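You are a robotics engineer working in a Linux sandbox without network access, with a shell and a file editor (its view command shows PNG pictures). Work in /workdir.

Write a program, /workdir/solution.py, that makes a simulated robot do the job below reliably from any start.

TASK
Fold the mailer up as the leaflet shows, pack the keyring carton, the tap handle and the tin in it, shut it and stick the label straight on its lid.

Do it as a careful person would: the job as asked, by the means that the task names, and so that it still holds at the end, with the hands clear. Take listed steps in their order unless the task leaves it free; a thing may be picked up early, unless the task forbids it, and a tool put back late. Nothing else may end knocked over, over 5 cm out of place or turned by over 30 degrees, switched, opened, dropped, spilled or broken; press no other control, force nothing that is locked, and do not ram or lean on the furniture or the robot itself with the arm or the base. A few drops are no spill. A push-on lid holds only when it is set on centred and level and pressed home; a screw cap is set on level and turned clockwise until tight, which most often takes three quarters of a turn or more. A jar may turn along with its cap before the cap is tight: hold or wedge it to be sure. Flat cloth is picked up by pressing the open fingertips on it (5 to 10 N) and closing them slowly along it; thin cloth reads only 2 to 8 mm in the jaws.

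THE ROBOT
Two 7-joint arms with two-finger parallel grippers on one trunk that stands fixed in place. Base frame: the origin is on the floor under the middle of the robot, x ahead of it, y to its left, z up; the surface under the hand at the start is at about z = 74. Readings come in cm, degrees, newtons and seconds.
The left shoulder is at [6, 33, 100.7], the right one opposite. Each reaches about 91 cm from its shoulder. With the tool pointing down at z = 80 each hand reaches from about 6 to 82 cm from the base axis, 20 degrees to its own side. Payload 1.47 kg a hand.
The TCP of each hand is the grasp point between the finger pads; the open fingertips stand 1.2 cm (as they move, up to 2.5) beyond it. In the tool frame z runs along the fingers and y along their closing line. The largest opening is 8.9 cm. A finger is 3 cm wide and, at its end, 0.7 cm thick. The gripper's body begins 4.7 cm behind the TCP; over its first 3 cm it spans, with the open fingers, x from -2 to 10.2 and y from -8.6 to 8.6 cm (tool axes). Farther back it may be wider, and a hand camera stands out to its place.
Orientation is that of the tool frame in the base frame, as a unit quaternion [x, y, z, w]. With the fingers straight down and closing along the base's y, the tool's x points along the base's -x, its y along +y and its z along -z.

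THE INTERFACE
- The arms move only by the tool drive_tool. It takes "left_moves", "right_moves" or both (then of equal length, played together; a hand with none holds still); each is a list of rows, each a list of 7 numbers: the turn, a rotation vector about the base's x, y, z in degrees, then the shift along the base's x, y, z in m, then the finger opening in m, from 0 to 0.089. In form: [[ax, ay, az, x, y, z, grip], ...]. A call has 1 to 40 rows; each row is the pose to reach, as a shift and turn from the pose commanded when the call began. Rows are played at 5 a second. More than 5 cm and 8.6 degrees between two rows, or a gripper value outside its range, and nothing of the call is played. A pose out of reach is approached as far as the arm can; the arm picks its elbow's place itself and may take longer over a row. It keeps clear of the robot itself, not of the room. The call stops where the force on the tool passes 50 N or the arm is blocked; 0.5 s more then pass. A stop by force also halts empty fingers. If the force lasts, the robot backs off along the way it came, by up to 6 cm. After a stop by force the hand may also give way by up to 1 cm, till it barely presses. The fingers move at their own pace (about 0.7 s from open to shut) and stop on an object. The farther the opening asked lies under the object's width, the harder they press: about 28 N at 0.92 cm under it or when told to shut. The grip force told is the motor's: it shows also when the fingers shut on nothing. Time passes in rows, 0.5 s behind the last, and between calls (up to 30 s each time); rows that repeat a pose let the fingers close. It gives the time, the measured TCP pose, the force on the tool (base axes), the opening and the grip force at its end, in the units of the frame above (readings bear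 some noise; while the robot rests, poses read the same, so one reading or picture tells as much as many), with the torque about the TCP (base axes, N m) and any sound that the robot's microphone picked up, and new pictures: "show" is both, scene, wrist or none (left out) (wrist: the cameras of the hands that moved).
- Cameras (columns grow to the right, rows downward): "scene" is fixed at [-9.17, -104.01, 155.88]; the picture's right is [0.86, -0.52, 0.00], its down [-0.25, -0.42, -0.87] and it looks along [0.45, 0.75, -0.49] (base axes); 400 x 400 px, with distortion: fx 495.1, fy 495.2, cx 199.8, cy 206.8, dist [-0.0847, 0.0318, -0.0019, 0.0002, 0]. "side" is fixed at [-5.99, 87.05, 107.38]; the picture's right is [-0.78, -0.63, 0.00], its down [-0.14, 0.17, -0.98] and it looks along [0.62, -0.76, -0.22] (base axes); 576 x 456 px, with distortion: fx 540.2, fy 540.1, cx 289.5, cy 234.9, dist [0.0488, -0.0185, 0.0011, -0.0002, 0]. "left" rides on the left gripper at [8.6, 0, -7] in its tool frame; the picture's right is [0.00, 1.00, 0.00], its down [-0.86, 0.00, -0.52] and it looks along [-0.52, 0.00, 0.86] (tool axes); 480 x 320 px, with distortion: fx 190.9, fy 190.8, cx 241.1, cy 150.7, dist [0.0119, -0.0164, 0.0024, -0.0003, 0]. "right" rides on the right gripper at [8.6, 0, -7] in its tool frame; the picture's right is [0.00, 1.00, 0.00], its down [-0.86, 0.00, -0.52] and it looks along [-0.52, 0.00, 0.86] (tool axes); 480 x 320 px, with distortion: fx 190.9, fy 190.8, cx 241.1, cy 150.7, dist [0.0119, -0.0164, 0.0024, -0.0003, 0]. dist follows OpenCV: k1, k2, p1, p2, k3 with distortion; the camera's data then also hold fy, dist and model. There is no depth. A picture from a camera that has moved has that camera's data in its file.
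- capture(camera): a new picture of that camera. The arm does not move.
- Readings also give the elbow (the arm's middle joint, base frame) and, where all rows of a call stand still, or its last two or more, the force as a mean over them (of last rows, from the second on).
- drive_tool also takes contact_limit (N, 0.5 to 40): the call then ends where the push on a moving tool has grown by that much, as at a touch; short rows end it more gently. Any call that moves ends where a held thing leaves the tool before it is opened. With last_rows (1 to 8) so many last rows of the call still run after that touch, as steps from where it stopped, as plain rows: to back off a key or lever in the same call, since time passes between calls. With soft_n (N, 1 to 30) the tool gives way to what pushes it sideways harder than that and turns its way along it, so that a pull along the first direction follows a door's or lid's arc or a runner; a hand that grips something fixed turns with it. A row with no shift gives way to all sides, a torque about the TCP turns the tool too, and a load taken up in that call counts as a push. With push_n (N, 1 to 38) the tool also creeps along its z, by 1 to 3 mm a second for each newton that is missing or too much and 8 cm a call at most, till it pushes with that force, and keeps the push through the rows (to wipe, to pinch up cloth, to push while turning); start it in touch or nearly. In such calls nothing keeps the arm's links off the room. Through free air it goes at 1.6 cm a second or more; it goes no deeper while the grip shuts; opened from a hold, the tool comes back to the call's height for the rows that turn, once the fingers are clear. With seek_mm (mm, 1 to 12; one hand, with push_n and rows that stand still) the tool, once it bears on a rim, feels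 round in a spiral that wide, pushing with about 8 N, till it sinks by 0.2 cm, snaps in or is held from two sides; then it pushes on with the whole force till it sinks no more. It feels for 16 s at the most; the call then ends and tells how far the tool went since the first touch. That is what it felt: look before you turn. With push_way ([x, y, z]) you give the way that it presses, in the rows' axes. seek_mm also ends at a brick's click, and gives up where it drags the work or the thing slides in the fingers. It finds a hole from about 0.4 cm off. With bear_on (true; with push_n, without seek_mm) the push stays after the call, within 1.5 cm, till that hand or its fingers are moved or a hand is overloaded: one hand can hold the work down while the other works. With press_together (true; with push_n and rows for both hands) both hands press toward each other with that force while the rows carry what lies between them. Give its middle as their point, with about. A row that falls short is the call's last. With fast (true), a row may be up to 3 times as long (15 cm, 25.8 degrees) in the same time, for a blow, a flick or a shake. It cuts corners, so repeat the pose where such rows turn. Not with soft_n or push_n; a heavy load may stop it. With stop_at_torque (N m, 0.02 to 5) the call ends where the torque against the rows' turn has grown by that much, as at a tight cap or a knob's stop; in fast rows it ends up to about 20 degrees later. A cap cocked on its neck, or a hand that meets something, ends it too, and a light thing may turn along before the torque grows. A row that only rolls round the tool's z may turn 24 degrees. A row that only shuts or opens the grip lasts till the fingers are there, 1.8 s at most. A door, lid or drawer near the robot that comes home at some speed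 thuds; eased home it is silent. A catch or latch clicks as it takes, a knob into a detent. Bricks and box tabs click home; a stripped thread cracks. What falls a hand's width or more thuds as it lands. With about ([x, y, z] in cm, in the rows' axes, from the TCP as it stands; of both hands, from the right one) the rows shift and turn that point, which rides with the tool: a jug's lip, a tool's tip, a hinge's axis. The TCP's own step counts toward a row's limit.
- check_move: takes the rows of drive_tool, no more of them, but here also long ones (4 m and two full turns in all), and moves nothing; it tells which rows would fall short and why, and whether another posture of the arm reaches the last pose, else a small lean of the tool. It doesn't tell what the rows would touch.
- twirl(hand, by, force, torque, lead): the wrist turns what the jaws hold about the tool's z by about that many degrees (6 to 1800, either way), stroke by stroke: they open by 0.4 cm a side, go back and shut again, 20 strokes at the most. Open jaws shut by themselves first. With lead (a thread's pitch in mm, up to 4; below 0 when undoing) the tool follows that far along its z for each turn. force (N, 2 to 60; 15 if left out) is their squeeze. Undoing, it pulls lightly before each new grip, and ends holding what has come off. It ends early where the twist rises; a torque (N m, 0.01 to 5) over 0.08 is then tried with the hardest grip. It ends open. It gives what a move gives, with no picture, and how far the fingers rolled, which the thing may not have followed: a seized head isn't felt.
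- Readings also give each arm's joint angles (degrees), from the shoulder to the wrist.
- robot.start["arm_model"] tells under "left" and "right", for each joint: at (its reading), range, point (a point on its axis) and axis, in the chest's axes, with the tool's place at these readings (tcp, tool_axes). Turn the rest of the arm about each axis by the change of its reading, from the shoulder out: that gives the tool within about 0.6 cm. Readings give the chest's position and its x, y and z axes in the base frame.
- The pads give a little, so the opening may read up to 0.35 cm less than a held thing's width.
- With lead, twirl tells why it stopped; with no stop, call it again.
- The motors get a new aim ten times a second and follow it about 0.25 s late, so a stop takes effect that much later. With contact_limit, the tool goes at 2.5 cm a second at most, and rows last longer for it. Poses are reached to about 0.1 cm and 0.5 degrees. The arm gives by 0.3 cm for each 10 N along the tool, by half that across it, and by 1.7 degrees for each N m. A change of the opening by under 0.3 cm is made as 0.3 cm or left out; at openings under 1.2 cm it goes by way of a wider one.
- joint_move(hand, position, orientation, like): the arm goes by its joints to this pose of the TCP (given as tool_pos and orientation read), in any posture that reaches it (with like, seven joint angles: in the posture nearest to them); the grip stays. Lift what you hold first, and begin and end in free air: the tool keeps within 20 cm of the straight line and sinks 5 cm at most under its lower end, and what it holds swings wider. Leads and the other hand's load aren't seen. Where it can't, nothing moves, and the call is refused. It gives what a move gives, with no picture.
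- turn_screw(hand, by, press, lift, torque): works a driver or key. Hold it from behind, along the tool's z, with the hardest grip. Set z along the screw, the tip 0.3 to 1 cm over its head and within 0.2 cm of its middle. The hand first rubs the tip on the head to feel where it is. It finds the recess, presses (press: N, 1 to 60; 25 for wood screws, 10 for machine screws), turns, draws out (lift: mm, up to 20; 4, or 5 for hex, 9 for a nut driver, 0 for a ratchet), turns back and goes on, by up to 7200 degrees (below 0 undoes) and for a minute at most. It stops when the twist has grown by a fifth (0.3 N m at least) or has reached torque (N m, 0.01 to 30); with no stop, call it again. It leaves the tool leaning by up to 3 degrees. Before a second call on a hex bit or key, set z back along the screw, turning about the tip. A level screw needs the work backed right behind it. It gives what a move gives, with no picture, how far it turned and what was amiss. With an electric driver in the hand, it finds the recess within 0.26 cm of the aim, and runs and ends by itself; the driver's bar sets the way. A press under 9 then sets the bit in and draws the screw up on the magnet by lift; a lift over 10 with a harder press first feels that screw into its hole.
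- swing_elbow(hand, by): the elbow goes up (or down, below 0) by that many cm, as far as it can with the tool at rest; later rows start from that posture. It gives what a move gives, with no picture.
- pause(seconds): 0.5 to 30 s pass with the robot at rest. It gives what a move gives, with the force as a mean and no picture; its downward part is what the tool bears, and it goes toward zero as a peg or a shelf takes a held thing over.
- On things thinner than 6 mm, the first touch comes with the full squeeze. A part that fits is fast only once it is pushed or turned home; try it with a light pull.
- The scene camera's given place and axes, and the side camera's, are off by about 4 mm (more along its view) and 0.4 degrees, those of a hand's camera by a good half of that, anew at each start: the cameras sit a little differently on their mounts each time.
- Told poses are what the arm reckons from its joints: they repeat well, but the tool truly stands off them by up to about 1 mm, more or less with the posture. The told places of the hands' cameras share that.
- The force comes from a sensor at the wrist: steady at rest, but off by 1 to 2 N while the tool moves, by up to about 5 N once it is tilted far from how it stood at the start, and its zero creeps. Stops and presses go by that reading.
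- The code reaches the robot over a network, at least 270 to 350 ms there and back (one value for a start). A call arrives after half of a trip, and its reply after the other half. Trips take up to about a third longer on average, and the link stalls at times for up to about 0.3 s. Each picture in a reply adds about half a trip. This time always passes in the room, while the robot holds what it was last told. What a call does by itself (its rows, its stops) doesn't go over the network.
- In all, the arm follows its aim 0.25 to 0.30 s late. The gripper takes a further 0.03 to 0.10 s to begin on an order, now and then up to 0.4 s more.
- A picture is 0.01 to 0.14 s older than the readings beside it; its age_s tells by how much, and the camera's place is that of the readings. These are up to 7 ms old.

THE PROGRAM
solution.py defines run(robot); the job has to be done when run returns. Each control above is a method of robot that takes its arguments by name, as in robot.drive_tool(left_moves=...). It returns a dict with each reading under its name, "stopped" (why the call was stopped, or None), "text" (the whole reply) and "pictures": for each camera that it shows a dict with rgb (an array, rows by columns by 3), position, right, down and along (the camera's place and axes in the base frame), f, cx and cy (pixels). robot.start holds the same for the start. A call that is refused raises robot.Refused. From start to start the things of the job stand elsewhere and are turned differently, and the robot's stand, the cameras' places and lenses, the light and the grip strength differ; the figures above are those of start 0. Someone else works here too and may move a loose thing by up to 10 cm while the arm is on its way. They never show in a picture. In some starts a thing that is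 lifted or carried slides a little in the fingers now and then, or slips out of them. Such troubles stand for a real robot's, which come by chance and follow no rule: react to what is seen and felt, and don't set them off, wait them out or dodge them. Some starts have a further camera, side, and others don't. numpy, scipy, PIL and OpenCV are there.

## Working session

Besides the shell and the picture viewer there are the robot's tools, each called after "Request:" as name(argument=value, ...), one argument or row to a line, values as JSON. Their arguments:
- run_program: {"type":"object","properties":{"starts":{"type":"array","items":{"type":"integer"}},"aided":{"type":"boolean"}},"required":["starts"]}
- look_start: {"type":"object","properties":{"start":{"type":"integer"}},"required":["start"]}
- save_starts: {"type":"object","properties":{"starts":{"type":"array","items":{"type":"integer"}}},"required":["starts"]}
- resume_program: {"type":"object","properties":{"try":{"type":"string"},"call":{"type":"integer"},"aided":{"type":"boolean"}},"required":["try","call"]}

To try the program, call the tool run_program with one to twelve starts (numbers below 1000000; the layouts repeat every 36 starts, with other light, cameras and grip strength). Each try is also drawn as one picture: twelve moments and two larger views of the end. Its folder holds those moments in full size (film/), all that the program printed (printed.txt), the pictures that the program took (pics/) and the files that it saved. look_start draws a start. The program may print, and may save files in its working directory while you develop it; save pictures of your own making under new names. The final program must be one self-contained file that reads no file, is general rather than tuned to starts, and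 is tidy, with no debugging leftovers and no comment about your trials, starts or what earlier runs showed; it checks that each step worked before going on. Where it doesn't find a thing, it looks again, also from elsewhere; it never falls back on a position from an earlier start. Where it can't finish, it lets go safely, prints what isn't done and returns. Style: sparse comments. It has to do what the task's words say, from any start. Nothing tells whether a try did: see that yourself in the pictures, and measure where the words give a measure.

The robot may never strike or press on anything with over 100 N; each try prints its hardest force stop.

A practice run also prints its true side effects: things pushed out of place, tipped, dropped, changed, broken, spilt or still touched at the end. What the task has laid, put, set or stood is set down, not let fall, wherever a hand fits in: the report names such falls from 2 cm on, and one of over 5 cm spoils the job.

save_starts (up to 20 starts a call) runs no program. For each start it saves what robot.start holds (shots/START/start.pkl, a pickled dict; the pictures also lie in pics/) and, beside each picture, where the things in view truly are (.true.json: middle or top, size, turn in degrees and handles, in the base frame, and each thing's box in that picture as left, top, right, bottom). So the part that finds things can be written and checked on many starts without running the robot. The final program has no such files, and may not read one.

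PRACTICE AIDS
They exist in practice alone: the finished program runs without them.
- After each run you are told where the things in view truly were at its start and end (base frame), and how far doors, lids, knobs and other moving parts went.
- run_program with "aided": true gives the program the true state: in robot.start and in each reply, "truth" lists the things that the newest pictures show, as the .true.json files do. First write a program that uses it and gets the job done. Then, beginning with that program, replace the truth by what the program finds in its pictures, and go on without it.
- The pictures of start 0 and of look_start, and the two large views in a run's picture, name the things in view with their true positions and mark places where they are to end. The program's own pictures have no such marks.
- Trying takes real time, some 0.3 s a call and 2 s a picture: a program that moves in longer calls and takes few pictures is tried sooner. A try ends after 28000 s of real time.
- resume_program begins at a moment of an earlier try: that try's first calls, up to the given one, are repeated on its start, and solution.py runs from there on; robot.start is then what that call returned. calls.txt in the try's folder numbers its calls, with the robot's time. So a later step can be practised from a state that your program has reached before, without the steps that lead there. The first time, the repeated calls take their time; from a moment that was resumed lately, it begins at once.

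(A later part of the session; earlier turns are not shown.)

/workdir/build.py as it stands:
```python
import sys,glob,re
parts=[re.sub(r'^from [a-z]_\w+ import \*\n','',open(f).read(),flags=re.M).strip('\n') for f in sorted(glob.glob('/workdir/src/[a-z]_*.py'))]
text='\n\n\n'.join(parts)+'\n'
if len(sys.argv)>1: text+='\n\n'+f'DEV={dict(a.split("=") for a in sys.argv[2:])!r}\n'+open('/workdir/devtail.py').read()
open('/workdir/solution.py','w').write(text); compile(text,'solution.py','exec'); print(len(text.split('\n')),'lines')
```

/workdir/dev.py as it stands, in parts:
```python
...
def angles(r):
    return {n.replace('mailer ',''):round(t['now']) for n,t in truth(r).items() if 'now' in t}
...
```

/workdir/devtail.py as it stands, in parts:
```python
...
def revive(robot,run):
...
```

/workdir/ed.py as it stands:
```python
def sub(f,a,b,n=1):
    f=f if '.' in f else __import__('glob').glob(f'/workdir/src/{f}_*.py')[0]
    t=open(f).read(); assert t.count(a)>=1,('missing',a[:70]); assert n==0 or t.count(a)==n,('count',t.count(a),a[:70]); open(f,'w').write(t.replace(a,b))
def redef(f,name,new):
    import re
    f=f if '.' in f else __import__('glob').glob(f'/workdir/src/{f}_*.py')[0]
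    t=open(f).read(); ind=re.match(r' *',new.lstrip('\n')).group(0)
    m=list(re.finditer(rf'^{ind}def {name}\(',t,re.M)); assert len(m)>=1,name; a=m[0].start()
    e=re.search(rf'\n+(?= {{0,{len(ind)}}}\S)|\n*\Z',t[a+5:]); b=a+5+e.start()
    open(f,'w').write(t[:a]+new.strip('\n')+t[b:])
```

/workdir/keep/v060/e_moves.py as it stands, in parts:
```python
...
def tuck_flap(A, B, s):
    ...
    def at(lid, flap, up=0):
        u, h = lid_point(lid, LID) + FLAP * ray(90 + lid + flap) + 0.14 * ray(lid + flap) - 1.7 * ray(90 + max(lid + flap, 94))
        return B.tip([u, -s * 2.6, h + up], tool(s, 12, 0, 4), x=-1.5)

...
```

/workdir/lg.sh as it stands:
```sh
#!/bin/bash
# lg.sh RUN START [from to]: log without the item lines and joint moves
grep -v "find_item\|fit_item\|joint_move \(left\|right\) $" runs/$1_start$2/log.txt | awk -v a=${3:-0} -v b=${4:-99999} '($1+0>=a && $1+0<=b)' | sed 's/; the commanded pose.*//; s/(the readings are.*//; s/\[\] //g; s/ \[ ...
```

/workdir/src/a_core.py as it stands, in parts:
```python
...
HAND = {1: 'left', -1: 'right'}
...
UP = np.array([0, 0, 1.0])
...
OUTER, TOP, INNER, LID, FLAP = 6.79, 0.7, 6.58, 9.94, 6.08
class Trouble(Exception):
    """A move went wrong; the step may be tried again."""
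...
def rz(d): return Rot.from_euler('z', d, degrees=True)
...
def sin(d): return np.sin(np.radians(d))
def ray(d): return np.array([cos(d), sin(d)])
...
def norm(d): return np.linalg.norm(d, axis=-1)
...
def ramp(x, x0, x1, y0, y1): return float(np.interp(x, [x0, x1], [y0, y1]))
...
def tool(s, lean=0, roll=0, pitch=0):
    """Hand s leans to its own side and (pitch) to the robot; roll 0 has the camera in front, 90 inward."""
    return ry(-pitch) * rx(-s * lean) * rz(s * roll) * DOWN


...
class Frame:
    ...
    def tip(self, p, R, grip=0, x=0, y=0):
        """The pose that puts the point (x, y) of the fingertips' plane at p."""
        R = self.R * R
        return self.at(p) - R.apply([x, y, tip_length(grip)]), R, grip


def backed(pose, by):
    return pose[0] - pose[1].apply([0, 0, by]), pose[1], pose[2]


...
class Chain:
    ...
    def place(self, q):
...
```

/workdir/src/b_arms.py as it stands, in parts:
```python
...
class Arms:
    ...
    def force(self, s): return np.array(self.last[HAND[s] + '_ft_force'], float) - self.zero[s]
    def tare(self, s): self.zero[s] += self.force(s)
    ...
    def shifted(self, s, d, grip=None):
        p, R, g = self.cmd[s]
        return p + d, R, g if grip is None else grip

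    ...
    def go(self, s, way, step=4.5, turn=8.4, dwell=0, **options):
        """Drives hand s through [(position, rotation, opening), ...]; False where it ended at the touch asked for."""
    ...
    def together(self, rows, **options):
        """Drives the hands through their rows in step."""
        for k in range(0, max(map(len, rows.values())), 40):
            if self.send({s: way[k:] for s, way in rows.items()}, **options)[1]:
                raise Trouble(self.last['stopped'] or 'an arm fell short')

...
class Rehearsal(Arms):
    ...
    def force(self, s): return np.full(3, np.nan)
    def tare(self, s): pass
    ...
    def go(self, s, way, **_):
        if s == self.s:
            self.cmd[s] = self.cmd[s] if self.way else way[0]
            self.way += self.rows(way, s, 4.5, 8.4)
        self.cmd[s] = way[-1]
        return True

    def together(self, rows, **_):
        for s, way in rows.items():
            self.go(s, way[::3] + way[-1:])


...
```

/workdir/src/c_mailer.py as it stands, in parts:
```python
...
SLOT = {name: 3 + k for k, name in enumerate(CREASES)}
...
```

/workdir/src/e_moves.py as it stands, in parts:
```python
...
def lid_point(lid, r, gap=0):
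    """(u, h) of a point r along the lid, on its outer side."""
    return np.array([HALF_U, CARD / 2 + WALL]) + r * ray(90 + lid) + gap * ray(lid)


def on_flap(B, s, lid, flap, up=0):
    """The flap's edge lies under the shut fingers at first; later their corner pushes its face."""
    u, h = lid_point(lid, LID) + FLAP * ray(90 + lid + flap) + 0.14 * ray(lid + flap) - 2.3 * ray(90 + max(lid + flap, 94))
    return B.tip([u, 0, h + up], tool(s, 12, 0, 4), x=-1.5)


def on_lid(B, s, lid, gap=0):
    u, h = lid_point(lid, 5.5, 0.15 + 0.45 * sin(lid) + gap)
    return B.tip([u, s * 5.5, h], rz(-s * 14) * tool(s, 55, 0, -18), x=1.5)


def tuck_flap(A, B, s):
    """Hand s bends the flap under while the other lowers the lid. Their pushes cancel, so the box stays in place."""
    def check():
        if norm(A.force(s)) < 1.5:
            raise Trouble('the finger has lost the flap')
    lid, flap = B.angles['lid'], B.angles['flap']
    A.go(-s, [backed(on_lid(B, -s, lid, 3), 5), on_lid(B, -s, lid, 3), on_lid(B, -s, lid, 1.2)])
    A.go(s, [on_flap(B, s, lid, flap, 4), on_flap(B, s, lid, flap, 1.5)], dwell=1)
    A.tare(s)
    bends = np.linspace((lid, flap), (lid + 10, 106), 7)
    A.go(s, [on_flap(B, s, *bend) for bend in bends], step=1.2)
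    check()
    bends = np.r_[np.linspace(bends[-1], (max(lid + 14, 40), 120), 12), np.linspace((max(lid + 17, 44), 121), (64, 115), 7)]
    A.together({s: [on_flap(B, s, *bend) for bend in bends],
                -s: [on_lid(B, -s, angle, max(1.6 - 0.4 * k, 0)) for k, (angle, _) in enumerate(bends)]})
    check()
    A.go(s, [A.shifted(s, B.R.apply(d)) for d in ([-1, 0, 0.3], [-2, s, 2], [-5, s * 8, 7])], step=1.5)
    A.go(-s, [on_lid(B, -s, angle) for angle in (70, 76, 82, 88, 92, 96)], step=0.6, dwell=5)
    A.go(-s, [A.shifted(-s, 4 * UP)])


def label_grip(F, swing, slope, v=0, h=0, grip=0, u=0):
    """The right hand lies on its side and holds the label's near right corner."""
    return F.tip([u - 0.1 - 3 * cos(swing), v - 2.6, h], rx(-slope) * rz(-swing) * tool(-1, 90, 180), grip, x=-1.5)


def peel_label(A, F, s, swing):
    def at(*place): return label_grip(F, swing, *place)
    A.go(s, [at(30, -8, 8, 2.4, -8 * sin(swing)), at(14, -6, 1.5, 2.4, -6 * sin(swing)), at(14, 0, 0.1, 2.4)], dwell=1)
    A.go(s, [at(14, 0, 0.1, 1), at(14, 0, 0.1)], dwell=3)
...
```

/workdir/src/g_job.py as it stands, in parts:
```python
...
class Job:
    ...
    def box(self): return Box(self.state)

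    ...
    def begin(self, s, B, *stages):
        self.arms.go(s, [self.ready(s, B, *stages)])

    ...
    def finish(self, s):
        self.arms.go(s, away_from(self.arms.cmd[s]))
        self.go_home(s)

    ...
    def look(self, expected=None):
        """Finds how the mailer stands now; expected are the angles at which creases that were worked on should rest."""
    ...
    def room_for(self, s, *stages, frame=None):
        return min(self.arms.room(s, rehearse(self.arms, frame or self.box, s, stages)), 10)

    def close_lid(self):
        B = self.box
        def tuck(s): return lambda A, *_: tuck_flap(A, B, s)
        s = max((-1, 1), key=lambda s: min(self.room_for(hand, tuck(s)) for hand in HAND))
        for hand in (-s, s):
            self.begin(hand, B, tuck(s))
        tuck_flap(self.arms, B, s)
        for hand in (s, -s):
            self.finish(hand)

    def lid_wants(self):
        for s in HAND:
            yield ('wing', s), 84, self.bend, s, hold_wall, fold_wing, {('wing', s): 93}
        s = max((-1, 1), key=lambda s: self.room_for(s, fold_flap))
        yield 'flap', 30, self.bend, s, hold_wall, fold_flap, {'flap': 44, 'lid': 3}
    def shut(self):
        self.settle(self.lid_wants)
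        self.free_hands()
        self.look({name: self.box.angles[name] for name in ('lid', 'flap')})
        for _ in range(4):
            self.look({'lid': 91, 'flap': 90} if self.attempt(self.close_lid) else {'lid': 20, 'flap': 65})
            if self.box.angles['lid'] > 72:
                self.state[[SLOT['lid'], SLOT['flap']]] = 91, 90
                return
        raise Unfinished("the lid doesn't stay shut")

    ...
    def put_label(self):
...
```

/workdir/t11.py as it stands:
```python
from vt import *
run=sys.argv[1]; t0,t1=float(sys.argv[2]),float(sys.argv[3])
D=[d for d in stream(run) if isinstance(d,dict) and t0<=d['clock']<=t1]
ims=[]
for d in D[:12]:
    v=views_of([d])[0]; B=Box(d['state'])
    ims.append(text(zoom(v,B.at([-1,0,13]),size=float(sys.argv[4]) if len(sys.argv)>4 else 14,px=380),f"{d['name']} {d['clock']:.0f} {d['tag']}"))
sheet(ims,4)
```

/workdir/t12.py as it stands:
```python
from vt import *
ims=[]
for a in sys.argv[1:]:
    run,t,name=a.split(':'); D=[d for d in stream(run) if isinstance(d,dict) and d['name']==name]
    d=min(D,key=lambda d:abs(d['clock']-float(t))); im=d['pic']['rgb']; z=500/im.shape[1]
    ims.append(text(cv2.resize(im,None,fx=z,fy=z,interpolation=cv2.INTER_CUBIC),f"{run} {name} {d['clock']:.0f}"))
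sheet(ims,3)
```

Request:
resume_program(
  try="runs/060_start0",
  call=447,
  aided=true,
)

```text
start 0: the program ran to its end; ended at 1069 s after 97 calls; force stops 3, the hardest at 50 N; side effects: none; picture: runs/061_start0/film.png
truly, at the start (base frame, cm): mailer middle [41.9, -0.4, 74.1], turned -100.0 degrees; keyring carton middle [64.9, 17.5, 74.8], turned 1.0 degrees; mailer inside top [42.3, -0.4, 74.3], turned -100.0 degrees; tap handle middle [52.5, 32.3, 74.9], turned 118.0 degrees; tin middle [35.6, 27.1, 74.9], turned 21.0 degrees; label middle [54.5, -34.6, 81.6], turned -61.0 degrees; mailer right outer wall middle [39.7, -12.9, 74.1], turned to -0.0 degrees (shut 90.0, open 0.0); mailer left inner wall middle [45.3, 19.5, 74.1], turned to -0.0 degrees (shut 90.0, open 0.0); mailer right front ear middle [31.7, -10.0, 74.1], turned to -0.0 degrees (shut 90.0, open 0.0); mailer right wall top middle [39.0, -16.6, 74.1], turned to -0.0 degrees (shut 90.0, open 0.0); mailer right inner wall middle [38.4, -20.2, 74.1], turned to -0.0 degrees (shut 90.0, open 0.0); mailer left wall top middle [44.7, 15.9, 74.1], turned to -0.0 degrees (shut 90.0, open 0.0); mailer right back ear middle [48.2, -12.9, 74.1], turned to 0.0 degrees (shut 90.0, open 0.0); mailer front wall middle [33.5, 1.1, 74.1], turned to 0.0 degrees (shut 90.0, open 0.0); mailer back wall middle [50.3, -1.8, 74.1], turned to -0.0 degrees (shut 90.0, open 0.0); mailer left outer wall middle [44.1, 12.2, 74.1], turned to -0.0 degrees (shut 90.0, open 0.0)
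truly, at the end (base frame, cm): mailer middle [55.7, 9.2, 74.1], turned -78.0 degrees; keyring carton middle [56.0, 9.2, 75.1], turned 12.0 degrees; mailer inside top [56.1, 9.3, 74.3], turned -78.0 degrees; tap handle middle [54.8, 8.7, 78.7], turned 97.0 degrees; tin middle [55.0, 9.2, 76.9], turned 33.0 degrees; label middle [54.5, -34.6, 81.6], turned -61.0 degrees; mailer left lid wing middle [53.9, 17.2, 83.1], turned to 91.9 degrees (shut 90.0, open 0.0); mailer right lid wing middle [57.4, 1.3, 83.1], turned to 91.7 degrees (shut 90.0, open 0.0); mailer left wall top middle [53.8, 18.1, 80.9], turned to 93.6 degrees (shut 90.0, open 0.0); mailer right wall top middle [57.6, 0.4, 80.9], turned to 92.0 degrees (shut 90.0, open 0.0); mailer tuck flap middle [51.5, 8.3, 87.8], turned to 63.7 degrees (shut 90.0, open 0.0); mailer left front ear middle [51.0, 17.4, 77.4], turned to 89.5 degrees (shut 90.0, open 0.0); mailer right front ear middle [54.8, -0.2, 77.4], turned to 89.5 degrees (shut 90.0, open 0.0); mailer left outer wall middle [53.7, 18.4, 77.6], turned to 89.6 degrees (shut 90.0, open 0.0); mailer left inner wall middle [53.9, 17.7, 77.6], turned to 85.8 degrees (shut 90.0, open 0.0); mailer right outer wall middle [57.7, 0.1, 77.6], turned to 89.6 degrees (shut 90.0, open 0.0)
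truly, parts that move: mailer right outer wall turns from 90 (shut) to 0 (open) degrees: -0 at the start, -0.6 to 90.4 on the way, 89.6 at the end; mailer left inner wall turns from 90 (shut) to 0 (open) degrees: -0 at the start, -0 to 109.1 on the way, 85.8 at the end; mailer right front ear turns from 90 (shut) to 0 (open) degrees: -0 at the start, -0 to 171.1 on the way, 89.5 at the end; mailer right wall top turns from 90 (shut) to 0 (open) degrees: -0 at the start, -0.9 to 99.2 on the way, 92 at the end; mailer right inner wall turns from 90 (shut) to 0 (open) degrees: -0 at the start, -0 to 109.1 on the way, 87.4 at the end; mailer left wall top turns from 90 (shut) to 0 (open) degrees: -0 at the start, -1 to 97.5 on the way, 93.6 at the end; mailer right back ear turns from 90 (shut) to 0 (open) degrees: 0 at the start, -74.6 to 162.1 on the way, 89.5 at the end; mailer front wall turns from 90 (shut) to 0 (open) degrees: 0 at the start, 0 to 131.7 on the way, 89.5 at the end
<run_path>.Unfinished: the lid doesn't stay shut
```

```bash
cd /workdir; W=400 ./lg.sh 061 0 | head -30; python3 t11.py 061_start0 890 925 12
```

```text
884 LOOK @46.6,7.8,-1 q0.85 L=-1? TF=45
908   tuck_flap L 0,0,0
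918 Trouble: the finger has lost the flap
921   tuck_flap R 0,0,0 -1,-1,5 [L12 TF101] [L12 TF101] -1,0,0/2,-0,2 [L61 TF108] [L61 TF108]
933 LOOK @48.8,8.1,4 q0.94 L=27? TF=65
958   tuck_flap L 0,0,0
967 Trouble: the finger has lost the flap
970   tuck_flap R 0,0,0 -1,0,1 [L45 TF82] [L45 TF82] -1,0,0/-0,1,2 [L69 TF76] [L69 TF76]
983 LOOK @51.4,8.4,9 q0.95 L=38? TF=64
1010   tuck_flap L 0,0,0
1013 Trouble: the finger has lost the flap
1017   tuck_flap R 0,0,0 -1,0,1 [L56 TF76] [L56 TF76]
1030 LOOK @53.8,8.7,10 q0.95 L=38? TF=65
1052   tuck_flap L 0,0,0
1056 Trouble: the finger has lost the flap
1058   tuck_flap R 0,0,0 -1,0,1 [L56 TF76] [L56 TF76]
1066 LOOK @55.9,9.3,13 q0.95 L=38? TF=64
1066 Traceback (most recent call last):
  File "solution.py", line 1897, in run
    if 'resume' in DEV: globals()['robot']=Spy(robot); exec(open('/workdir/'+DEV['resume']).read(),globals())
                                                       ~~~~^^^^^^^^^^^^^^^^^^^^^^^^^^^^^^^^^^^^^^^^^^^^^^^^^^
  File "<string>", line 2, in <module>
  File "solution.py", line 1674, in shut
    raise Unfinished("the lid doesn't stay shut")
<run_path>.Unfinished: the lid doesn't stay shut
```

View /tmp/m.png

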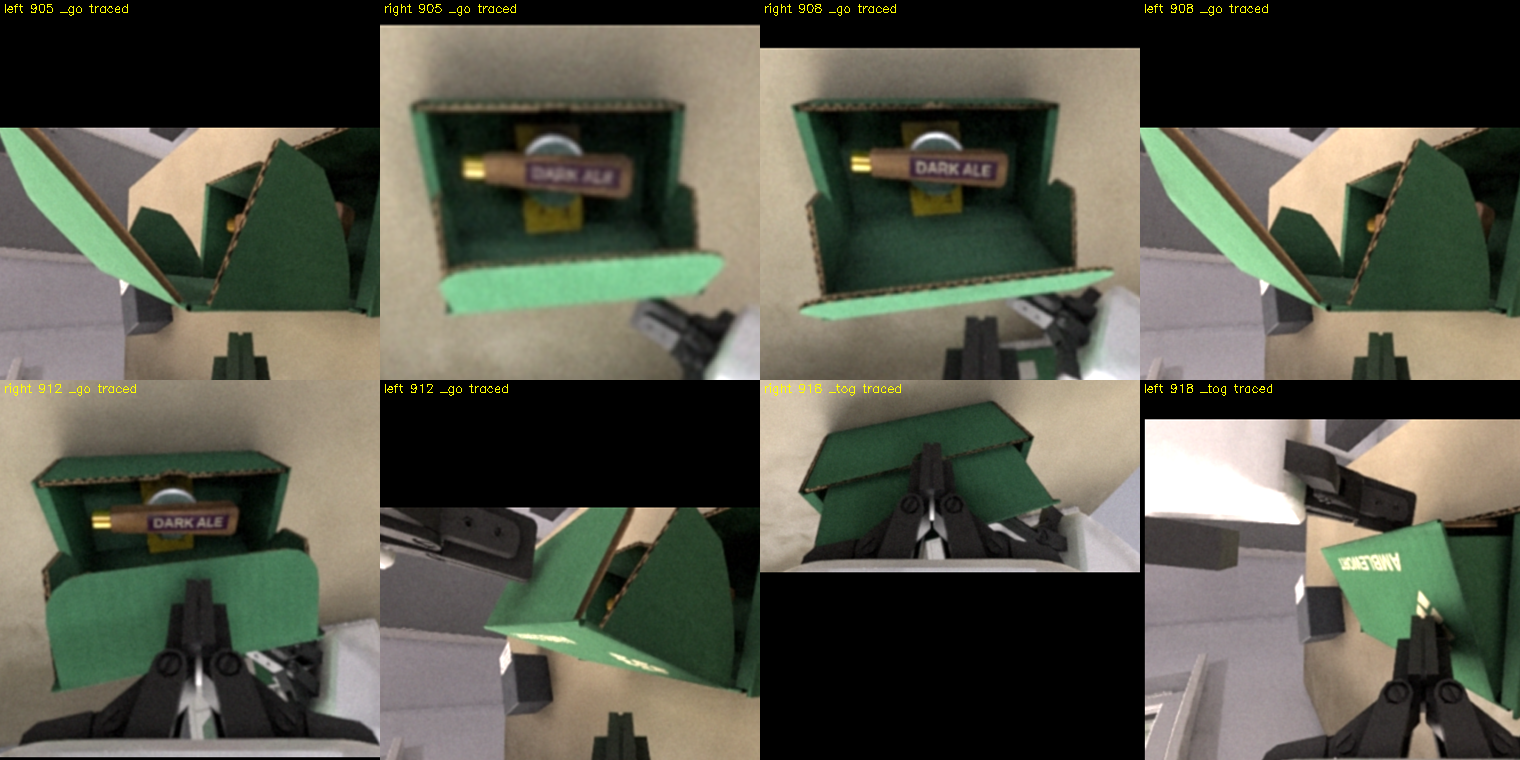

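```bash
cd /workdir && python3 - <<'E'
from ed import *
redef('e','tuck_flap','''def tuck_flap(A, B, s):
    """Hand s bends the flap under while the other lowers the lid. Their pushes cancel, so the box stays in place.

    A lid that was bent before comes down by itself; then the other hand stands behind the box meanwhile.
    """
    lid, flap = B.angles['lid'], B.angles['flap']
    def behind(gap): return on_lid(B, -s, 0, gap, -2.8) if lid > 14 else on_lid(B, -s, lid, gap + 0.8)
    A.go(-s, [backed(behind(2.5), 5), behind(2.5), behind(0.3)])
    A.go(s, [on_flap(B, s, lid, flap, 4), on_flap(B, s, lid, flap, 1.5)], dwell=1)
    A.tare(s)
    bent = min(lid + 10, 48)
    A.go(s, [on_flap(B, s, *bend) for bend in np.linspace((lid, flap), (bent, 106), 7)], step=1.2)
    if norm(A.force(s)) < 1.2:
        raise Trouble('the finger has missed the flap')
    lids = np.linspace(bent, 64, 18)
    rows = {s: [on_flap(B, s, angle, min(106 + 2.4 * k, 128, 179 - angle)) for k, angle in enumerate(lids)]}
    if lid > 14:
        A.together(rows)
        A.go(-s, [behind(1.2), on_lid(B, -s, 0, 1.2, 4), on_lid(B, -s, 45, 1.5)], step=3)
        A.go(-s, [on_lid(B, -s, angle) for angle in (50, 57, 64)], step=0.7)
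    else:
        A.together(rows | {-s: [on_lid(B, -s, angle, max(1.6 - 0.4 * k, 0)) for k, angle in enumerate(lids)]})
    A.go(s, [A.shifted(s, B.R.apply(d)) for d in ([-1, 0, 0.3], [-2, s, 2], [-5, s * 8, 7])], step=1.5)


def press_lid(A, B, s):
    A.go(s, [on_lid(B, s, angle) for angle in (70, 76, 82, 88, 93, 97)], step=0.6, dwell=5)
    A.go(s, [A.shifted(s, 4 * UP)])
''')
redef('e','on_lid','''def on_lid(B, s, lid, gap=0, r=5.5):
    u, h = lid_point(lid, r, 0.15 + 0.3 * sin(lid) + gap)
    return B.tip([u, s * 5.5, h], rz(-s * 14) * tool(s, 55, 0, -18), x=1.5)
''')
redef('g','close_lid','''    def close_lid(self):
        B = self.box
        def stages(s): return lambda A, *_: tuck_flap(A, B, s), lambda A, *_: press_lid(A, B, -s)
        s = max((-1, 1), key=lambda s: min(self.room_for(hand, *stages(s)) for hand in HAND))
        for hand in (-s, s):
            self.begin(hand, B, *stages(s))
        tuck_flap(self.arms, B, s)
        self.finish(s)
        self.look({'lid': 63, 'flap': 106})
        if self.box.angles['flap'] < 88:
            raise Trouble('the flap is not behind the front wall')
        press_lid(self.arms, self.box, -s)
        self.finish(-s)
''')
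sub('g',"else {'lid': 20, 'flap': 65})","else {'lid': 25, 'flap': 65})")
E
cat > exp.py <<'E'
job=revive(robot,'060_start0'); job.state[SLOT['flap']]=47
PL=press_lid; N=[0]
def press_lid(A,B,s):
    if not isinstance(A,Rehearsal):
        N[0]+=1
        if N[0]==1: raise Trouble('test abort')
    PL(A,B,s)
job.shut(); job.put_label()
job.look()
E
python3 build.py dev items=0 pics=1 snap=tuck_flap,lay_label,leave_label resume=exp.py
```

```text
1914 lines
```

Request:
resume_program(
  try="runs/060_start0",
  call=447,
  aided=true,
)

```text
start 0: the program ran to its end; ended at 1124 s after 134 calls; force stops 0; side effects: none; picture: runs/062_start0/film.png
truly, at the start (base frame, cm): mailer middle [41.9, -0.4, 74.1], turned -100.0 degrees; keyring carton middle [64.9, 17.5, 74.8], turned 1.0 degrees; mailer inside top [42.3, -0.4, 74.3], turned -100.0 degrees; tap handle middle [52.5, 32.3, 74.9], turned 118.0 degrees; tin middle [35.6, 27.1, 74.9], turned 21.0 degrees; label middle [54.5, -34.6, 81.6], turned -61.0 degrees; mailer right outer wall middle [39.7, -12.9, 74.1], turned to -0.0 degrees (shut 90.0, open 0.0); mailer left inner wall middle [45.3, 19.5, 74.1], turned to -0.0 degrees (shut 90.0, open 0.0); mailer right front ear middle [31.7, -10.0, 74.1], turned to -0.0 degrees (shut 90.0, open 0.0); mailer right wall top middle [39.0, -16.6, 74.1], turned to -0.0 degrees (shut 90.0, open 0.0); mailer right inner wall middle [38.4, -20.2, 74.1], turned to -0.0 degrees (shut 90.0, open 0.0); mailer left wall top middle [44.7, 15.9, 74.1], turned to -0.0 degrees (shut 90.0, open 0.0); mailer right back ear middle [48.2, -12.9, 74.1], turned to 0.0 degrees (shut 90.0, open 0.0); mailer front wall middle [33.5, 1.1, 74.1], turned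 to 0.0 degrees (shut 90.0, open 0.0); mailer back wall middle [50.3, -1.8, 74.1], turned to -0.0 degrees (shut 90.0, open 0.0); mailer left outer wall middle [44.1, 12.2, 74.1], turned to -0.0 degrees (shut 90.0, open 0.0)
truly, at the end (base frame, cm): mailer middle [50.1, 9.4, 74.1], turned -55.0 degrees; keyring carton middle [50.6, 9.6, 75.1], turned 35.0 degrees; tap handle middle [50.1, 8.9, 78.7], turned 120.0 degrees; tin middle [50.0, 9.3, 76.9], turned 57.0 degrees; label middle [54.5, -34.6, 81.6], turned -61.0 degrees; mailer left lid wing middle [45.1, 15.7, 81.8], turned to 91.8 degrees (shut 90.0, open 0.0); mailer left wall top middle [44.9, 16.7, 80.9], turned to 93.3 degrees (shut 90.0, open 0.0); mailer right lid wing middle [54.5, 2.5, 81.8], turned to 91.7 degrees (shut 90.0, open 0.0); mailer tuck flap middle [45.1, 5.8, 86.9], turned to 34.1 degrees (shut 90.0, open 0.0); mailer right wall top middle [55.3, 2.0, 80.9], turned to 91.7 degrees (shut 90.0, open 0.0); mailer left outer wall middle [44.7, 17.0, 77.6], turned to 89.6 degrees (shut 90.0, open 0.0); mailer left inner wall middle [45.1, 16.4, 77.6], turned to 86.1 degrees (shut 90.0, open 0.0); mailer right outer wall middle [55.5, 1.8, 77.6], turned to 89.6 degrees (shut 90.0, open 0.0); mailer right inner wall middle [55.1, 2.3, 77.6], turned to 87.7 degrees (shut 90.0, open 0.0); mailer lid middle [50.9, 9.9, 83.9], turned to 53.1 degrees (shut 90.0, open 0.0); label feeder middle [59.9, -31.7, 77.7], turned -61.0 degrees
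truly, parts that move: mailer right outer wall turns from 90 (shut) to 0 (open) degrees: -0 at the start, -0 to 89.6 on the way, 89.6 at the end; mailer left inner wall turns from 90 (shut) to 0 (open) degrees: -0 at the start, -0 to 86.1 on the way, 86.1 at the end; mailer right front ear turns from 90 (shut) to 0 (open) degrees: -0 at the start, -0 to 89.5 on the way, 89.5 at the end; mailer right wall top turns from 90 (shut) to 0 (open) degrees: -0 at the start, -0 to 92.1 on the way, 91.7 at the end; mailer right inner wall turns from 90 (shut) to 0 (open) degrees: -0 at the start, -0 to 87.7 on the way, 87.7 at the end; mailer left wall top turns from 90 (shut) to 0 (open) degrees: -0 at the start, -0 to 93.8 on the way, 93.3 at the end; mailer right back ear turns from 90 (shut) to 0 (open) degrees: 0 at the start, 0 to 0 on the way, 0 at the end; mailer front wall turns from 90 (shut) to 0 (open) degrees: 0 at the start, 0 to 89.9 on the way, 89.6 at the end
<run_path>.Unfinished: the lid doesn't stay shut
```

```bash
cd /workdir; W=330 ./lg.sh 062 0 | head -60
```

```text
884 LOOK @46.6,7.8,-1 q0.84 L=-1 TF=45
911   tuck_flap L 0,0,-1
927   tuck_flap R 0,0,0 -1,0,5 [L12 TF101] [L12 TF101] -2,0,0/1,-0,2 [L61 TF110] [L61 TF110] 0,0,0 [L61 TF108] [L61 TF108]
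929 LOOK @47.0,8.0,5 q0.88 L=60 TF=111(107)
929 Trouble: test abort
944 LOOK @46.7,8.0,7 q0.94 L=34 TF=67
970   tuck_flap L 0,0,0
982   tuck_flap R 0,0,0 -2,0,2 [L49 TF100] [L49 TF100] -1,0,1 [L55 TF108] [L55 TF108]
989   tuck_flap L 3,1,1 [TF80] [TF80] 16,8,26 [L54 TF59] [L54 TF58]
991   tuck_flap R 0,0,0 [L65 TF20] [L65 TF20]
994 LOOK @49.3,9.0,27 q0.28/0.94 L=65 TF=20
994 Trouble: the flap is not behind the front wall
1013 LOOK @48.8,8.9,28 q0.84 L=33(38) TF=35(20)
1013   OVERRIDE [6]
1037   tuck_flap L 0,0,0 [FW90 L38] [FW90 L38]
1049   tuck_flap R 0,0,0 [FW90 L38] [FW90 L38] -3,0,2 [FW90 L64 TF43] [FW90 L64 TF42] 1,0,2 [FW90 L86 TF34] [FW90 L86 TF34]
1057   tuck_flap L 0,0,0 [FW90 L86 TF33] [FW90 L86 TF33] 0,0,0 [FW90 L86 TF33] [FW90 L86 TF33]
1059   tuck_flap R 0,0,0 [FW90 L64 TF33] [FW90 L64 TF33]
1062 LOOK @49.7,9.1,35 q0.91 L=64 TF=32
1062 Trouble: the flap is not behind the front wall
1076 LOOK @49.8,9.2,34 q0.94 L=52 TF=32
1101   tuck_flap L 0,1,0 [FW90] [FW90]
1104 Trouble: the finger has missed the flap
1107   tuck_flap R 0,0,0 [FW90] [FW90] 0,0,1 [FW90 L71] [FW90 L71]
1121 LOOK @50.2,9.5,36 q0.95 L=52 TF=34
1121 Traceback (most recent call last):
  File "solution.py", line 1910, in run
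    if 'resume' in DEV: globals()['robot']=Spy(robot); exec(open('/workdir/'+DEV['resume']).read(),globals())
                                                       ~~~~^^^^^^^^^^^^^^^^^^^^^^^^^^^^^^^^^^^^^^^^^^^^^^^^^^
  File "<string>", line 8, in <module>
  File "solution.py", line 1687, in shut
    raise Unfinished("the lid doesn't stay shut")
<run_path>.Unfinished: the lid doesn't stay shut
```

```bash
cd /workdir && python3 - <<'E'
from ed import *
sub('e',"B.tip([u, 0, h + up], tool(s, 12, 0, 4), x=-1.5)","B.tip([u, -s * 2.6, h + up], tool(s, 12, 0, 4), x=-1.5)")
sub('e',"B.tip([u, s * 5.5, h], rz(-s * 14)","B.tip([u, s * ramp(r, 0, 5.5, 2.8, 4.5), h], rz(-s * 14)")
E
python3 build.py dev items=0 pics=1 snap=tuck_flap,lay_label,leave_label resume=exp.py
```

```text
1914 lines
```

Request:
resume_program(
  try="runs/060_start0",
  call=447,
  aided=true,
)

```text
start 0: the program ran to its end; ended at 1115 s after 130 calls; force stops 0; side effects: none; picture: runs/063_start0/film.png
truly, at the start (base frame, cm): mailer middle [41.9, -0.4, 74.1], turned -100.0 degrees; keyring carton middle [64.9, 17.5, 74.8], turned 1.0 degrees; mailer inside top [42.3, -0.4, 74.3], turned -100.0 degrees; tap handle middle [52.5, 32.3, 74.9], turned 118.0 degrees; tin middle [35.6, 27.1, 74.9], turned 21.0 degrees; label middle [54.5, -34.6, 81.6], turned -61.0 degrees; mailer right outer wall middle [39.7, -12.9, 74.1], turned to -0.0 degrees (shut 90.0, open 0.0); mailer left inner wall middle [45.3, 19.5, 74.1], turned to -0.0 degrees (shut 90.0, open 0.0); mailer right front ear middle [31.7, -10.0, 74.1], turned to -0.0 degrees (shut 90.0, open 0.0); mailer right wall top middle [39.0, -16.6, 74.1], turned to -0.0 degrees (shut 90.0, open 0.0); mailer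 right inner wall middle [38.4, -20.2, 74.1], turned to -0.0 degrees (shut 90.0, open 0.0); mailer left wall top middle [44.7, 15.9, 74.1], turned to -0.0 degrees (shut 90.0, open 0.0); mailer right back ear middle [48.2, -12.9, 74.1], turned to 0.0 degrees (shut 90.0, open 0.0); mailer front wall middle [33.5, 1.1, 74.1], turned to 0.0 degrees (shut 90.0, open 0.0); mailer back wall middle [50.3, -1.8, 74.1], turned to -0.0 degrees (shut 90.0, open 0.0); mailer left outer wall middle [44.1, 12.2, 74.1], turned to -0.0 degrees (shut 90.0, open 0.0)
truly, at the end (base frame, cm): mailer middle [48.4, 8.6, 74.1], turned -69.0 degrees; keyring carton middle [49.1, 8.7, 75.1], turned 22.0 degrees; tap handle middle [48.1, 8.0, 78.7], turned 107.0 degrees; tin middle [48.1, 8.5, 76.9], turned 43.0 degrees; label middle [54.5, -34.6, 81.6], turned -61.0 degrees; mailer right lid wing middle [50.9, 0.9, 81.8], turned to 91.7 degrees (shut 90.0, open 0.0); mailer left lid wing middle [45.1, 16.1, 81.8], turned to 91.8 degrees (shut 90.0, open 0.0); mailer right wall top middle [51.7, 0.2, 80.9], turned to 91.8 degrees (shut 90.0, open 0.0); mailer left wall top middle [45.2, 17.1, 80.9], turned to 93.3 degrees (shut 90.0, open 0.0); mailer tuck flap middle [42.8, 6.5, 87.2], turned to 29.1 degrees (shut 90.0, open 0.0); mailer right outer wall middle [51.8, -0.1, 77.6], turned to 89.6 degrees (shut 90.0, open 0.0); mailer left outer wall middle [45.1, 17.4, 77.6], turned to 89.6 degrees (shut 90.0, open 0.0); mailer right inner wall middle [51.5, 0.6, 77.6], turned to 87.6 degrees (shut 90.0, open 0.0); mailer lid middle [49.4, 9.0, 83.9], turned to 52.9 degrees (shut 90.0, open 0.0); label feeder middle [59.9, -31.7, 77.7], turned -61.0 degrees; mailer front wall middle [43.6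, 6.8, 77.5], turned to 89.6 degrees (shut 90.0, open 0.0)
truly, parts that move: mailer right outer wall turns from 90 (shut) to 0 (open) degrees: -0 at the start, -0 to 89.6 on the way, 89.6 at the end; mailer left inner wall turns from 90 (shut) to 0 (open) degrees: -0 at the start, -0 to 86.1 on the way, 86.1 at the end; mailer right front ear turns from 90 (shut) to 0 (open) degrees: -0 at the start, -0 to -0 on the way, -0 at the end; mailer right wall top turns from 90 (shut) to 0 (open) degrees: -0 at the start, -0 to 92.1 on the way, 91.8 at the end; mailer right inner wall turns from 90 (shut) to 0 (open) degrees: -0 at the start, -0 to 87.6 on the way, 87.6 at the end; mailer left wall top turns from 90 (shut) to 0 (open) degrees: -0 at the start, -0 to 93.8 on the way, 93.3 at the end; mailer right back ear turns from 90 (shut) to 0 (open) degrees: 0 at the start, 0 to 89.5 on the way, 89.5 at the end; mailer front wall turns from 90 (shut) to 0 (open) degrees: 0 at the start, 0 to 89.9 on the way, 89.6 at the end
<run_path>.Unfinished: the lid doesn't stay shut
```

```bash
cd /workdir; W=330 ./lg.sh 063 0 | head -60
```

```text
884 LOOK @46.6,7.8,-1 q0.85 L=-1 TF=45
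910   tuck_flap L 0,0,0
926   tuck_flap R 0,0,0 -1,-1,5 [L12 TF102] [L12 TF102] -2,0,0/3,-0,1 [L61 TF117] [L61 TF117] 0,0,0 [L61 TF108] [L61 TF108]
928 LOOK @46.6,7.9,0 q0.84 L=61 TF=112(108)
928 Trouble: test abort
942 LOOK @46.2,8.0,3 q0.93 L=35 TF=69
968   tuck_flap L 0,0,0
980   tuck_flap R 0,0,0 -2,1,1 [L47 TF100] [L47 TF100] -1,0,2 [L53 TF112] [L53 TF112]
986   tuck_flap L 4,1,2 [TF91] [TF91] 19,-1,33 [L40 TF83] [L40 TF83]
989   tuck_flap R 0,0,0 [L66 TF14] [L66 TF14]
991 LOOK @48.3,8.6,19 q0.89 L=66 TF=14
991 Trouble: the flap is not behind the front wall
1008 LOOK @47.8,8.5,22 q0.89 L=37 TF=21(15)
1032   tuck_flap L 0,0,0
1044   tuck_flap R 0,0,0 [TF15] [TF15] -1,0,2 [L69 TF30] [L69 TF30] 1,0,1 [L86 TF29] [L86 TF29]
1051   tuck_flap L -1,0,0 [L86 TF29] [L86 TF29] 0,0,0 [L86 TF29] [L86 TF29]
1053   tuck_flap R 0,0,0 [L64 TF29] [L64 TF29]
1056 LOOK @48.1,8.6,22 q0.86 L=64 TF=28
1056 Trouble: the flap is not behind the front wall
1070 LOOK @48.2,8.6,21 q0.95 L=52 TF=29
1093   tuck_flap L 0,0,0
1096 Trouble: the finger has missed the flap
1099   tuck_flap R 0,0,0 -1,0,1 [L71] [L71]
1112 LOOK @48.5,8.7,21 q0.96 L=52 TF=29
1112 Traceback (most recent call last):
  File "solution.py", line 1910, in run
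    if 'resume' in DEV: globals()['robot']=Spy(robot); exec(open('/workdir/'+DEV['resume']).read(),globals())
                                                       ~~~~^^^^^^^^^^^^^^^^^^^^^^^^^^^^^^^^^^^^^^^^^^^^^^^^^^
  File "<string>", line 8, in <module>
  File "solution.py", line 1687, in shut
    raise Unfinished("the lid doesn't stay shut")
<run_path>.Unfinished: the lid doesn't stay shut
```

```bash
cd /workdir && python3 - <<'E'
from ed import *
redef('e','on_flap','''def on_flap(B, s, lid, flap, up=0):
    """The flap's edge lies under the shut fingers at first; later their corner pushes its face."""
    lap = 3.3 if limp(B) else 2.3
    u, h = lid_point(lid, LID) + FLAP * ray(90 + lid + flap) + 0.14 * ray(lid + flap) - lap * ray(90 + max(lid + flap, 94))
    return B.tip([u, -s * 2.6, h + up], tool(s, 12, 0, 4), x=-1.5)
''')
sub('e',"def on_flap(","def limp(B): return B.angles['lid'] > 14\n\n\ndef on_flap(")
sub('e',"on_lid(B, -s, 0, gap, -2.8) if lid > 14 else","on_lid(B, -s, 0, gap, -2.8) if limp(B) else")
sub('e',"""    if lid > 14:
        A.together(rows)
""","""    if limp(B):
        A.together(rows)
        A.go(s, [on_flap(B, s, 62, 119, -2.2)], step=0.4)
""")
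E
python3 build.py dev items=0 pics=1 snap=tuck_flap,lay_label,leave_label resume=exp.py
```

```text
1919 lines
```

Request:
resume_program(
  try="runs/060_start0",
  call=447,
  aided=true,
)

```text
start 0: the program ran to its end; ended at 1161 s after 145 calls; force stops 0; side effects: none; picture: runs/064_start0/film.png
truly, at the start (base frame, cm): mailer middle [41.9, -0.4, 74.1], turned -100.0 degrees; keyring carton middle [64.9, 17.5, 74.8], turned 1.0 degrees; mailer inside top [42.3, -0.4, 74.3], turned -100.0 degrees; tap handle middle [52.5, 32.3, 74.9], turned 118.0 degrees; tin middle [35.6, 27.1, 74.9], turned 21.0 degrees; label middle [54.5, -34.6, 81.6], turned -61.0 degrees; mailer right outer wall middle [39.7, -12.9, 74.1], turned to -0.0 degrees (shut 90.0, open 0.0); mailer left inner wall middle [45.3, 19.5, 74.1], turned to -0.0 degrees (shut 90.0, open 0.0); mailer right front ear middle [31.7, -10.0, 74.1], turned to -0.0 degrees (shut 90.0, open 0.0); mailer right wall top middle [39.0, -16.6, 74.1], turned to -0.0 degrees (shut 90.0, open 0.0); mailer right inner wall middle [38.4, -20.2, 74.1], turned to -0.0 degrees (shut 90.0, open 0.0); mailer left wall top middle [44.7, 15.9, 74.1], turned to -0.0 degrees (shut 90.0, open 0.0); mailer right back ear middle [48.2, -12.9, 74.1], turned to 0.0 degrees (shut 90.0, open 0.0); mailer front wall middle [33.5, 1.1, 74.1], turned to 0.0 degrees (shut 90.0, open 0.0); mailer back wall middle [50.3, -1.8, 74.1], turned to -0.0 degrees (shut 90.0, open 0.0); mailer left outer wall middle [44.1, 12.2, 74.1], turned to -0.0 degrees (shut 90.0, open 0.0)
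truly, at the end (base frame, cm): tap handle middle [48.4, 7.5, 78.7], turned 81.0 degrees; label middle [49.4, 5.8, 80.9], turned -95.0 degrees; mailer left wall top middle [49.9, 16.9, 80.9], turned to 93.2 degrees (shut 90.0, open 0.0); mailer right wall top middle [48.6, -1.1, 80.9], turned to 91.6 degrees (shut 90.0, open 0.0); mailer left outer wall middle [49.9, 17.2, 77.6], turned to 89.6 degrees (shut 90.0, open 0.0); mailer right outer wall middle [48.6, -1.4, 77.6], turned to 89.6 degrees (shut 90.0, open 0.0); mailer left lid wing middle [50.1, 16.0, 78.2], turned to 91.9 degrees (shut 90.0, open 0.0); mailer right lid wing middle [48.8, -0.2, 78.2], turned to 91.7 degrees (shut 90.0, open 0.0); mailer left inner wall middle [49.9, 16.5, 77.6], turned to 86.2 degrees (shut 90.0, open 0.0); mailer right inner wall middle [48.6, -0.7, 77.6], turned to 87.8 degrees (shut 90.0, open 0.0); mailer lid middle [49.3, 7.9, 80.7], turned to 91.5 degrees (shut 90.0, open 0.0); mailer front wall middle [44.1, 8.3, 77.5], turned to 89.3 degrees (shut 90.0, open 0.0); mailer tuck flap middle [44.4, 8.3, 77.4], turned to 88.1 degrees (shut 90.0, open 0.0); mailer back wall middle [54.3, 7.5, 77.6], turned to 91.1 degrees (shut 90.0, open 0.0); label feeder middle [59.9, -31.7, 77.7], turned -62.0 degrees; leaflet middle [85.1, 28.1, 87.3], turned -94.0 degrees
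truly, parts that move: mailer right outer wall turns from 90 (shut) to 0 (open) degrees: -0 at the start, -0 to 89.6 on the way, 89.6 at the end; mailer left inner wall turns from 90 (shut) to 0 (open) degrees: -0 at the start, -0 to 86.2 on the way, 86.2 at the end; mailer right front ear turns from 90 (shut) to 0 (open) degrees: -0 at the start, -0 to 89.5 on the way, 89.5 at the end; mailer right wall top turns from 90 (shut) to 0 (open) degrees: -0 at the start, -0 to 92.1 on the way, 91.6 at the end; mailer right inner wall turns from 90 (shut) to 0 (open) degrees: -0 at the start, -0 to 87.8 on the way, 87.8 at the end; mailer left wall top turns from 90 (shut) to 0 (open) degrees: -0 at the start, -0 to 93.8 on the way, 93.2 at the end; mailer right back ear turns from 90 (shut) to 0 (open) degrees: 0 at the start, 0 to 89.5 on the way, 89.5 at the end; mailer front wall turns from 90 (shut) to 0 (open) degrees: 0 at the start, 0 to 90.4 on the way, 89.3 at the end
1160 LOOK @49.2,7.9,-4 q0.94
```

```bash
cd /workdir; W=330 ./lg.sh 064 0 | head -60
```

```text
884 LOOK @46.6,7.8,-1 q0.84 L=-1 TF=45
910   tuck_flap L 0,0,0
927   tuck_flap R 0,0,0 -1,-1,5 [L12 TF101] [L12 TF101] -2,1,0/2,-1,3 [L60 TF116] [L60 TF117] 0,0,0 [L61 TF108] [L61 TF108]
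929 LOOK @46.5,7.9,1 q0.85 L=61 TF=112(108)
929 Trouble: test abort
944 LOOK @46.5,7.9,0 q0.94 L=58 TF=111(108)
970   tuck_flap L -1,-1,0
974 Trouble: the finger has missed the flap
976   tuck_flap R -1,1,2 [L47 TF99] [L47 TF99] 0,-1,0 [L44 TF103] [L44 TF103]
989 LOOK @48.4,7.8,-4 q0.95 L=35 TF=68
1015   tuck_flap L 0,0,0
1029   tuck_flap R 1,0,-1 -2,1,2 [L48 TF98] [L48 TF98] -1,0,2 [L58 TF109] [L57 TF109] -3,-1,6 [L59 TF116] [L59 TF116]
1037   tuck_flap L -1,0,0 [L56 TF115] [L56 TF115] 2,0,4 [L63 TF114] [L63 TF114]
1039   tuck_flap R 0,0,0 [L64 TF106] [L64 TF106]
1042 LOOK @48.9,7.7,-4 q0.79 L=64 TF=110(106)
1050   press_lid L -6,4,31 0,0,0
1062 LOOK @48.9,7.7,-5 q0.94 L=81(92) TF=110(88)
1062   OVERRIDE [6]
1068   label 1.42 @54.4,-34.6,30 off -0.1,-0.0,1
1068   label @54.6,-34.6,29 off 0.1,-0.0,-0 1.00
1068 GRASP (30, 0)
1098   peel_label R 0,0,0 0,0,3 0,0,0 0,1,0
1107   lay_label R 0,0,0 0,0,0
1112   pin_label L 0,0,0 -2,0,8
1120   leave_label R 0,0,0 0,0,0
1133 LOOK @49.0,7.7,-5 q0.94
1133   label @49.2,5.6,-5 off 0.0,-0.0,1 1.00
1157   smooth_label R 0,0,-1 0,0,0 0,1,0 0,1,0 0,0,0
1160 LOOK @49.2,7.9,-4 q0.94
```

```bash
cd /workdir && python3 t12.py 064_start0:1107:right 064_start0:1112:left 064_start0:1120:right 064_start0:1133:right 064_start0:1160:right 064_start0:1160:left
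```

```text
(no output)
```

View /tmp/m.png

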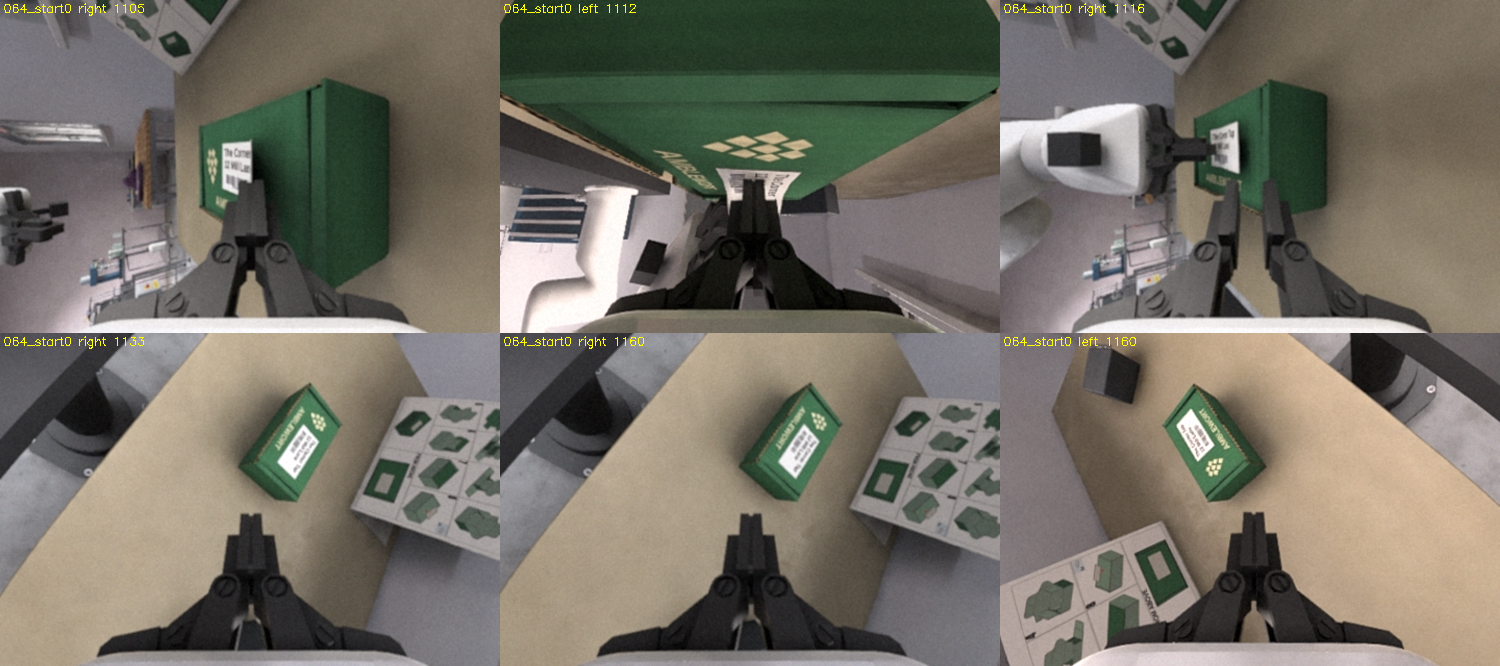

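```bash
cd /workdir && g(){ awk -v a=$2 -v b=$3 '($1+0>=a && $1+0<=b)' runs/060_start$1/log.txt | grep -v "joint_move\|Trouble: stopped\|find_item" | cut -c1-110; }; g 14 15 45; g 21 36 66; g 35 50 85; W=200 ./lg.sh 060 1 85 130; W=200 ./lg.sh 060 14 340 400 | grep -v "Trouble: st"
```

```text
20   fit_item keyring carton @77.2,22.7,8 off -0.2,-0.2,0 0.93
20 DRAG keyring carton [67.0, 25.5]
30 Trouble: there was nothing to press on
32   slide L 0,0,0 0,0,0
39   fit_item keyring carton @74.5,27.9,5 off -0.1,-0.2,-1 0.74
39 DRAG keyring carton [67.0, 28.5]
38   fit_item keyring carton @67.8,38.7,82 off 0.3,0.2,-0 0.47
38 DRAG tap handle [55.0, 43.5]
42   fit_item tap handle @56.8,27.5,188 off 0.1,0.2,-1 0.94
42 DRAG tap handle [55.0, 43.5]
51 Trouble: there was nothing to press on
53   slide L 0,0,0 0,0,0
60   fit_item tap handle @52.6,36.5,192 off 0.1,0.2,0 0.96
62   fit_item tap handle @52.5,36.4,192 off 0.0,0.1,0 0.96
62 DRAG tap handle [53.5, 43.5]
54   slide L 0,0,0 -1,0,4 -2,1,8 0,0,0
56   fit_item tin @45.9,28.6,0 off 0.2,0.1,0 0.88
56 DRAG keyring carton [67.0, 34.5]
59   fit_item keyring carton @74.6,12.4,38 off 0.3,0.1,-6 0.36
59 DRAG keyring carton [67.0, 34.5]
68 Trouble: there was nothing to press on
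70   slide L 0,0,0 0,0,0
77   fit_item keyring carton @76.8,19.3,41 off 0.3,-0.2,-2 0.49
79   fit_item keyring carton @76.6,19.5,36 off 0.1,0.0,-7 0.32
79 DRAG keyring carton [67.0, 34.5]
85 BLANK [40.8, -3.9, -3.0] err [-0.1, 0.1, 0.1]
98   hold_base R 0,0,-1 0,-2,14 -2,-3,27
98 LOOK @40.8,-3.7,-3 q0.98 err -0.1,0.3,0.1
113   lift_front L 0,0,0 0,0,0 -10,1,4
113   STOP stopped in row 2 (right hand): the force on the tool passed its limit at 50 N 
114 Trouble: stopped in row 2 (right hand): the force on the tool passed its limit at 50 N 
116   lift_front L 0,0,0
122 LOOK @41.0,-3.8,-3 q1.00 FW=0?
358   slide L 1,0,0 0,6,15 0,8,22
362   slide R 0,0,0 -6,0,16 -9,1,22
362   STOP stopped in row 10 (right hand): the force on the tool passed its limit at 50 N 
374 BLANK [46.0, -6.9, 9.5] err [0.1, -0.2, 0.5]
399   slide L 0,0,0 -4,5,18 -5,6,21
```

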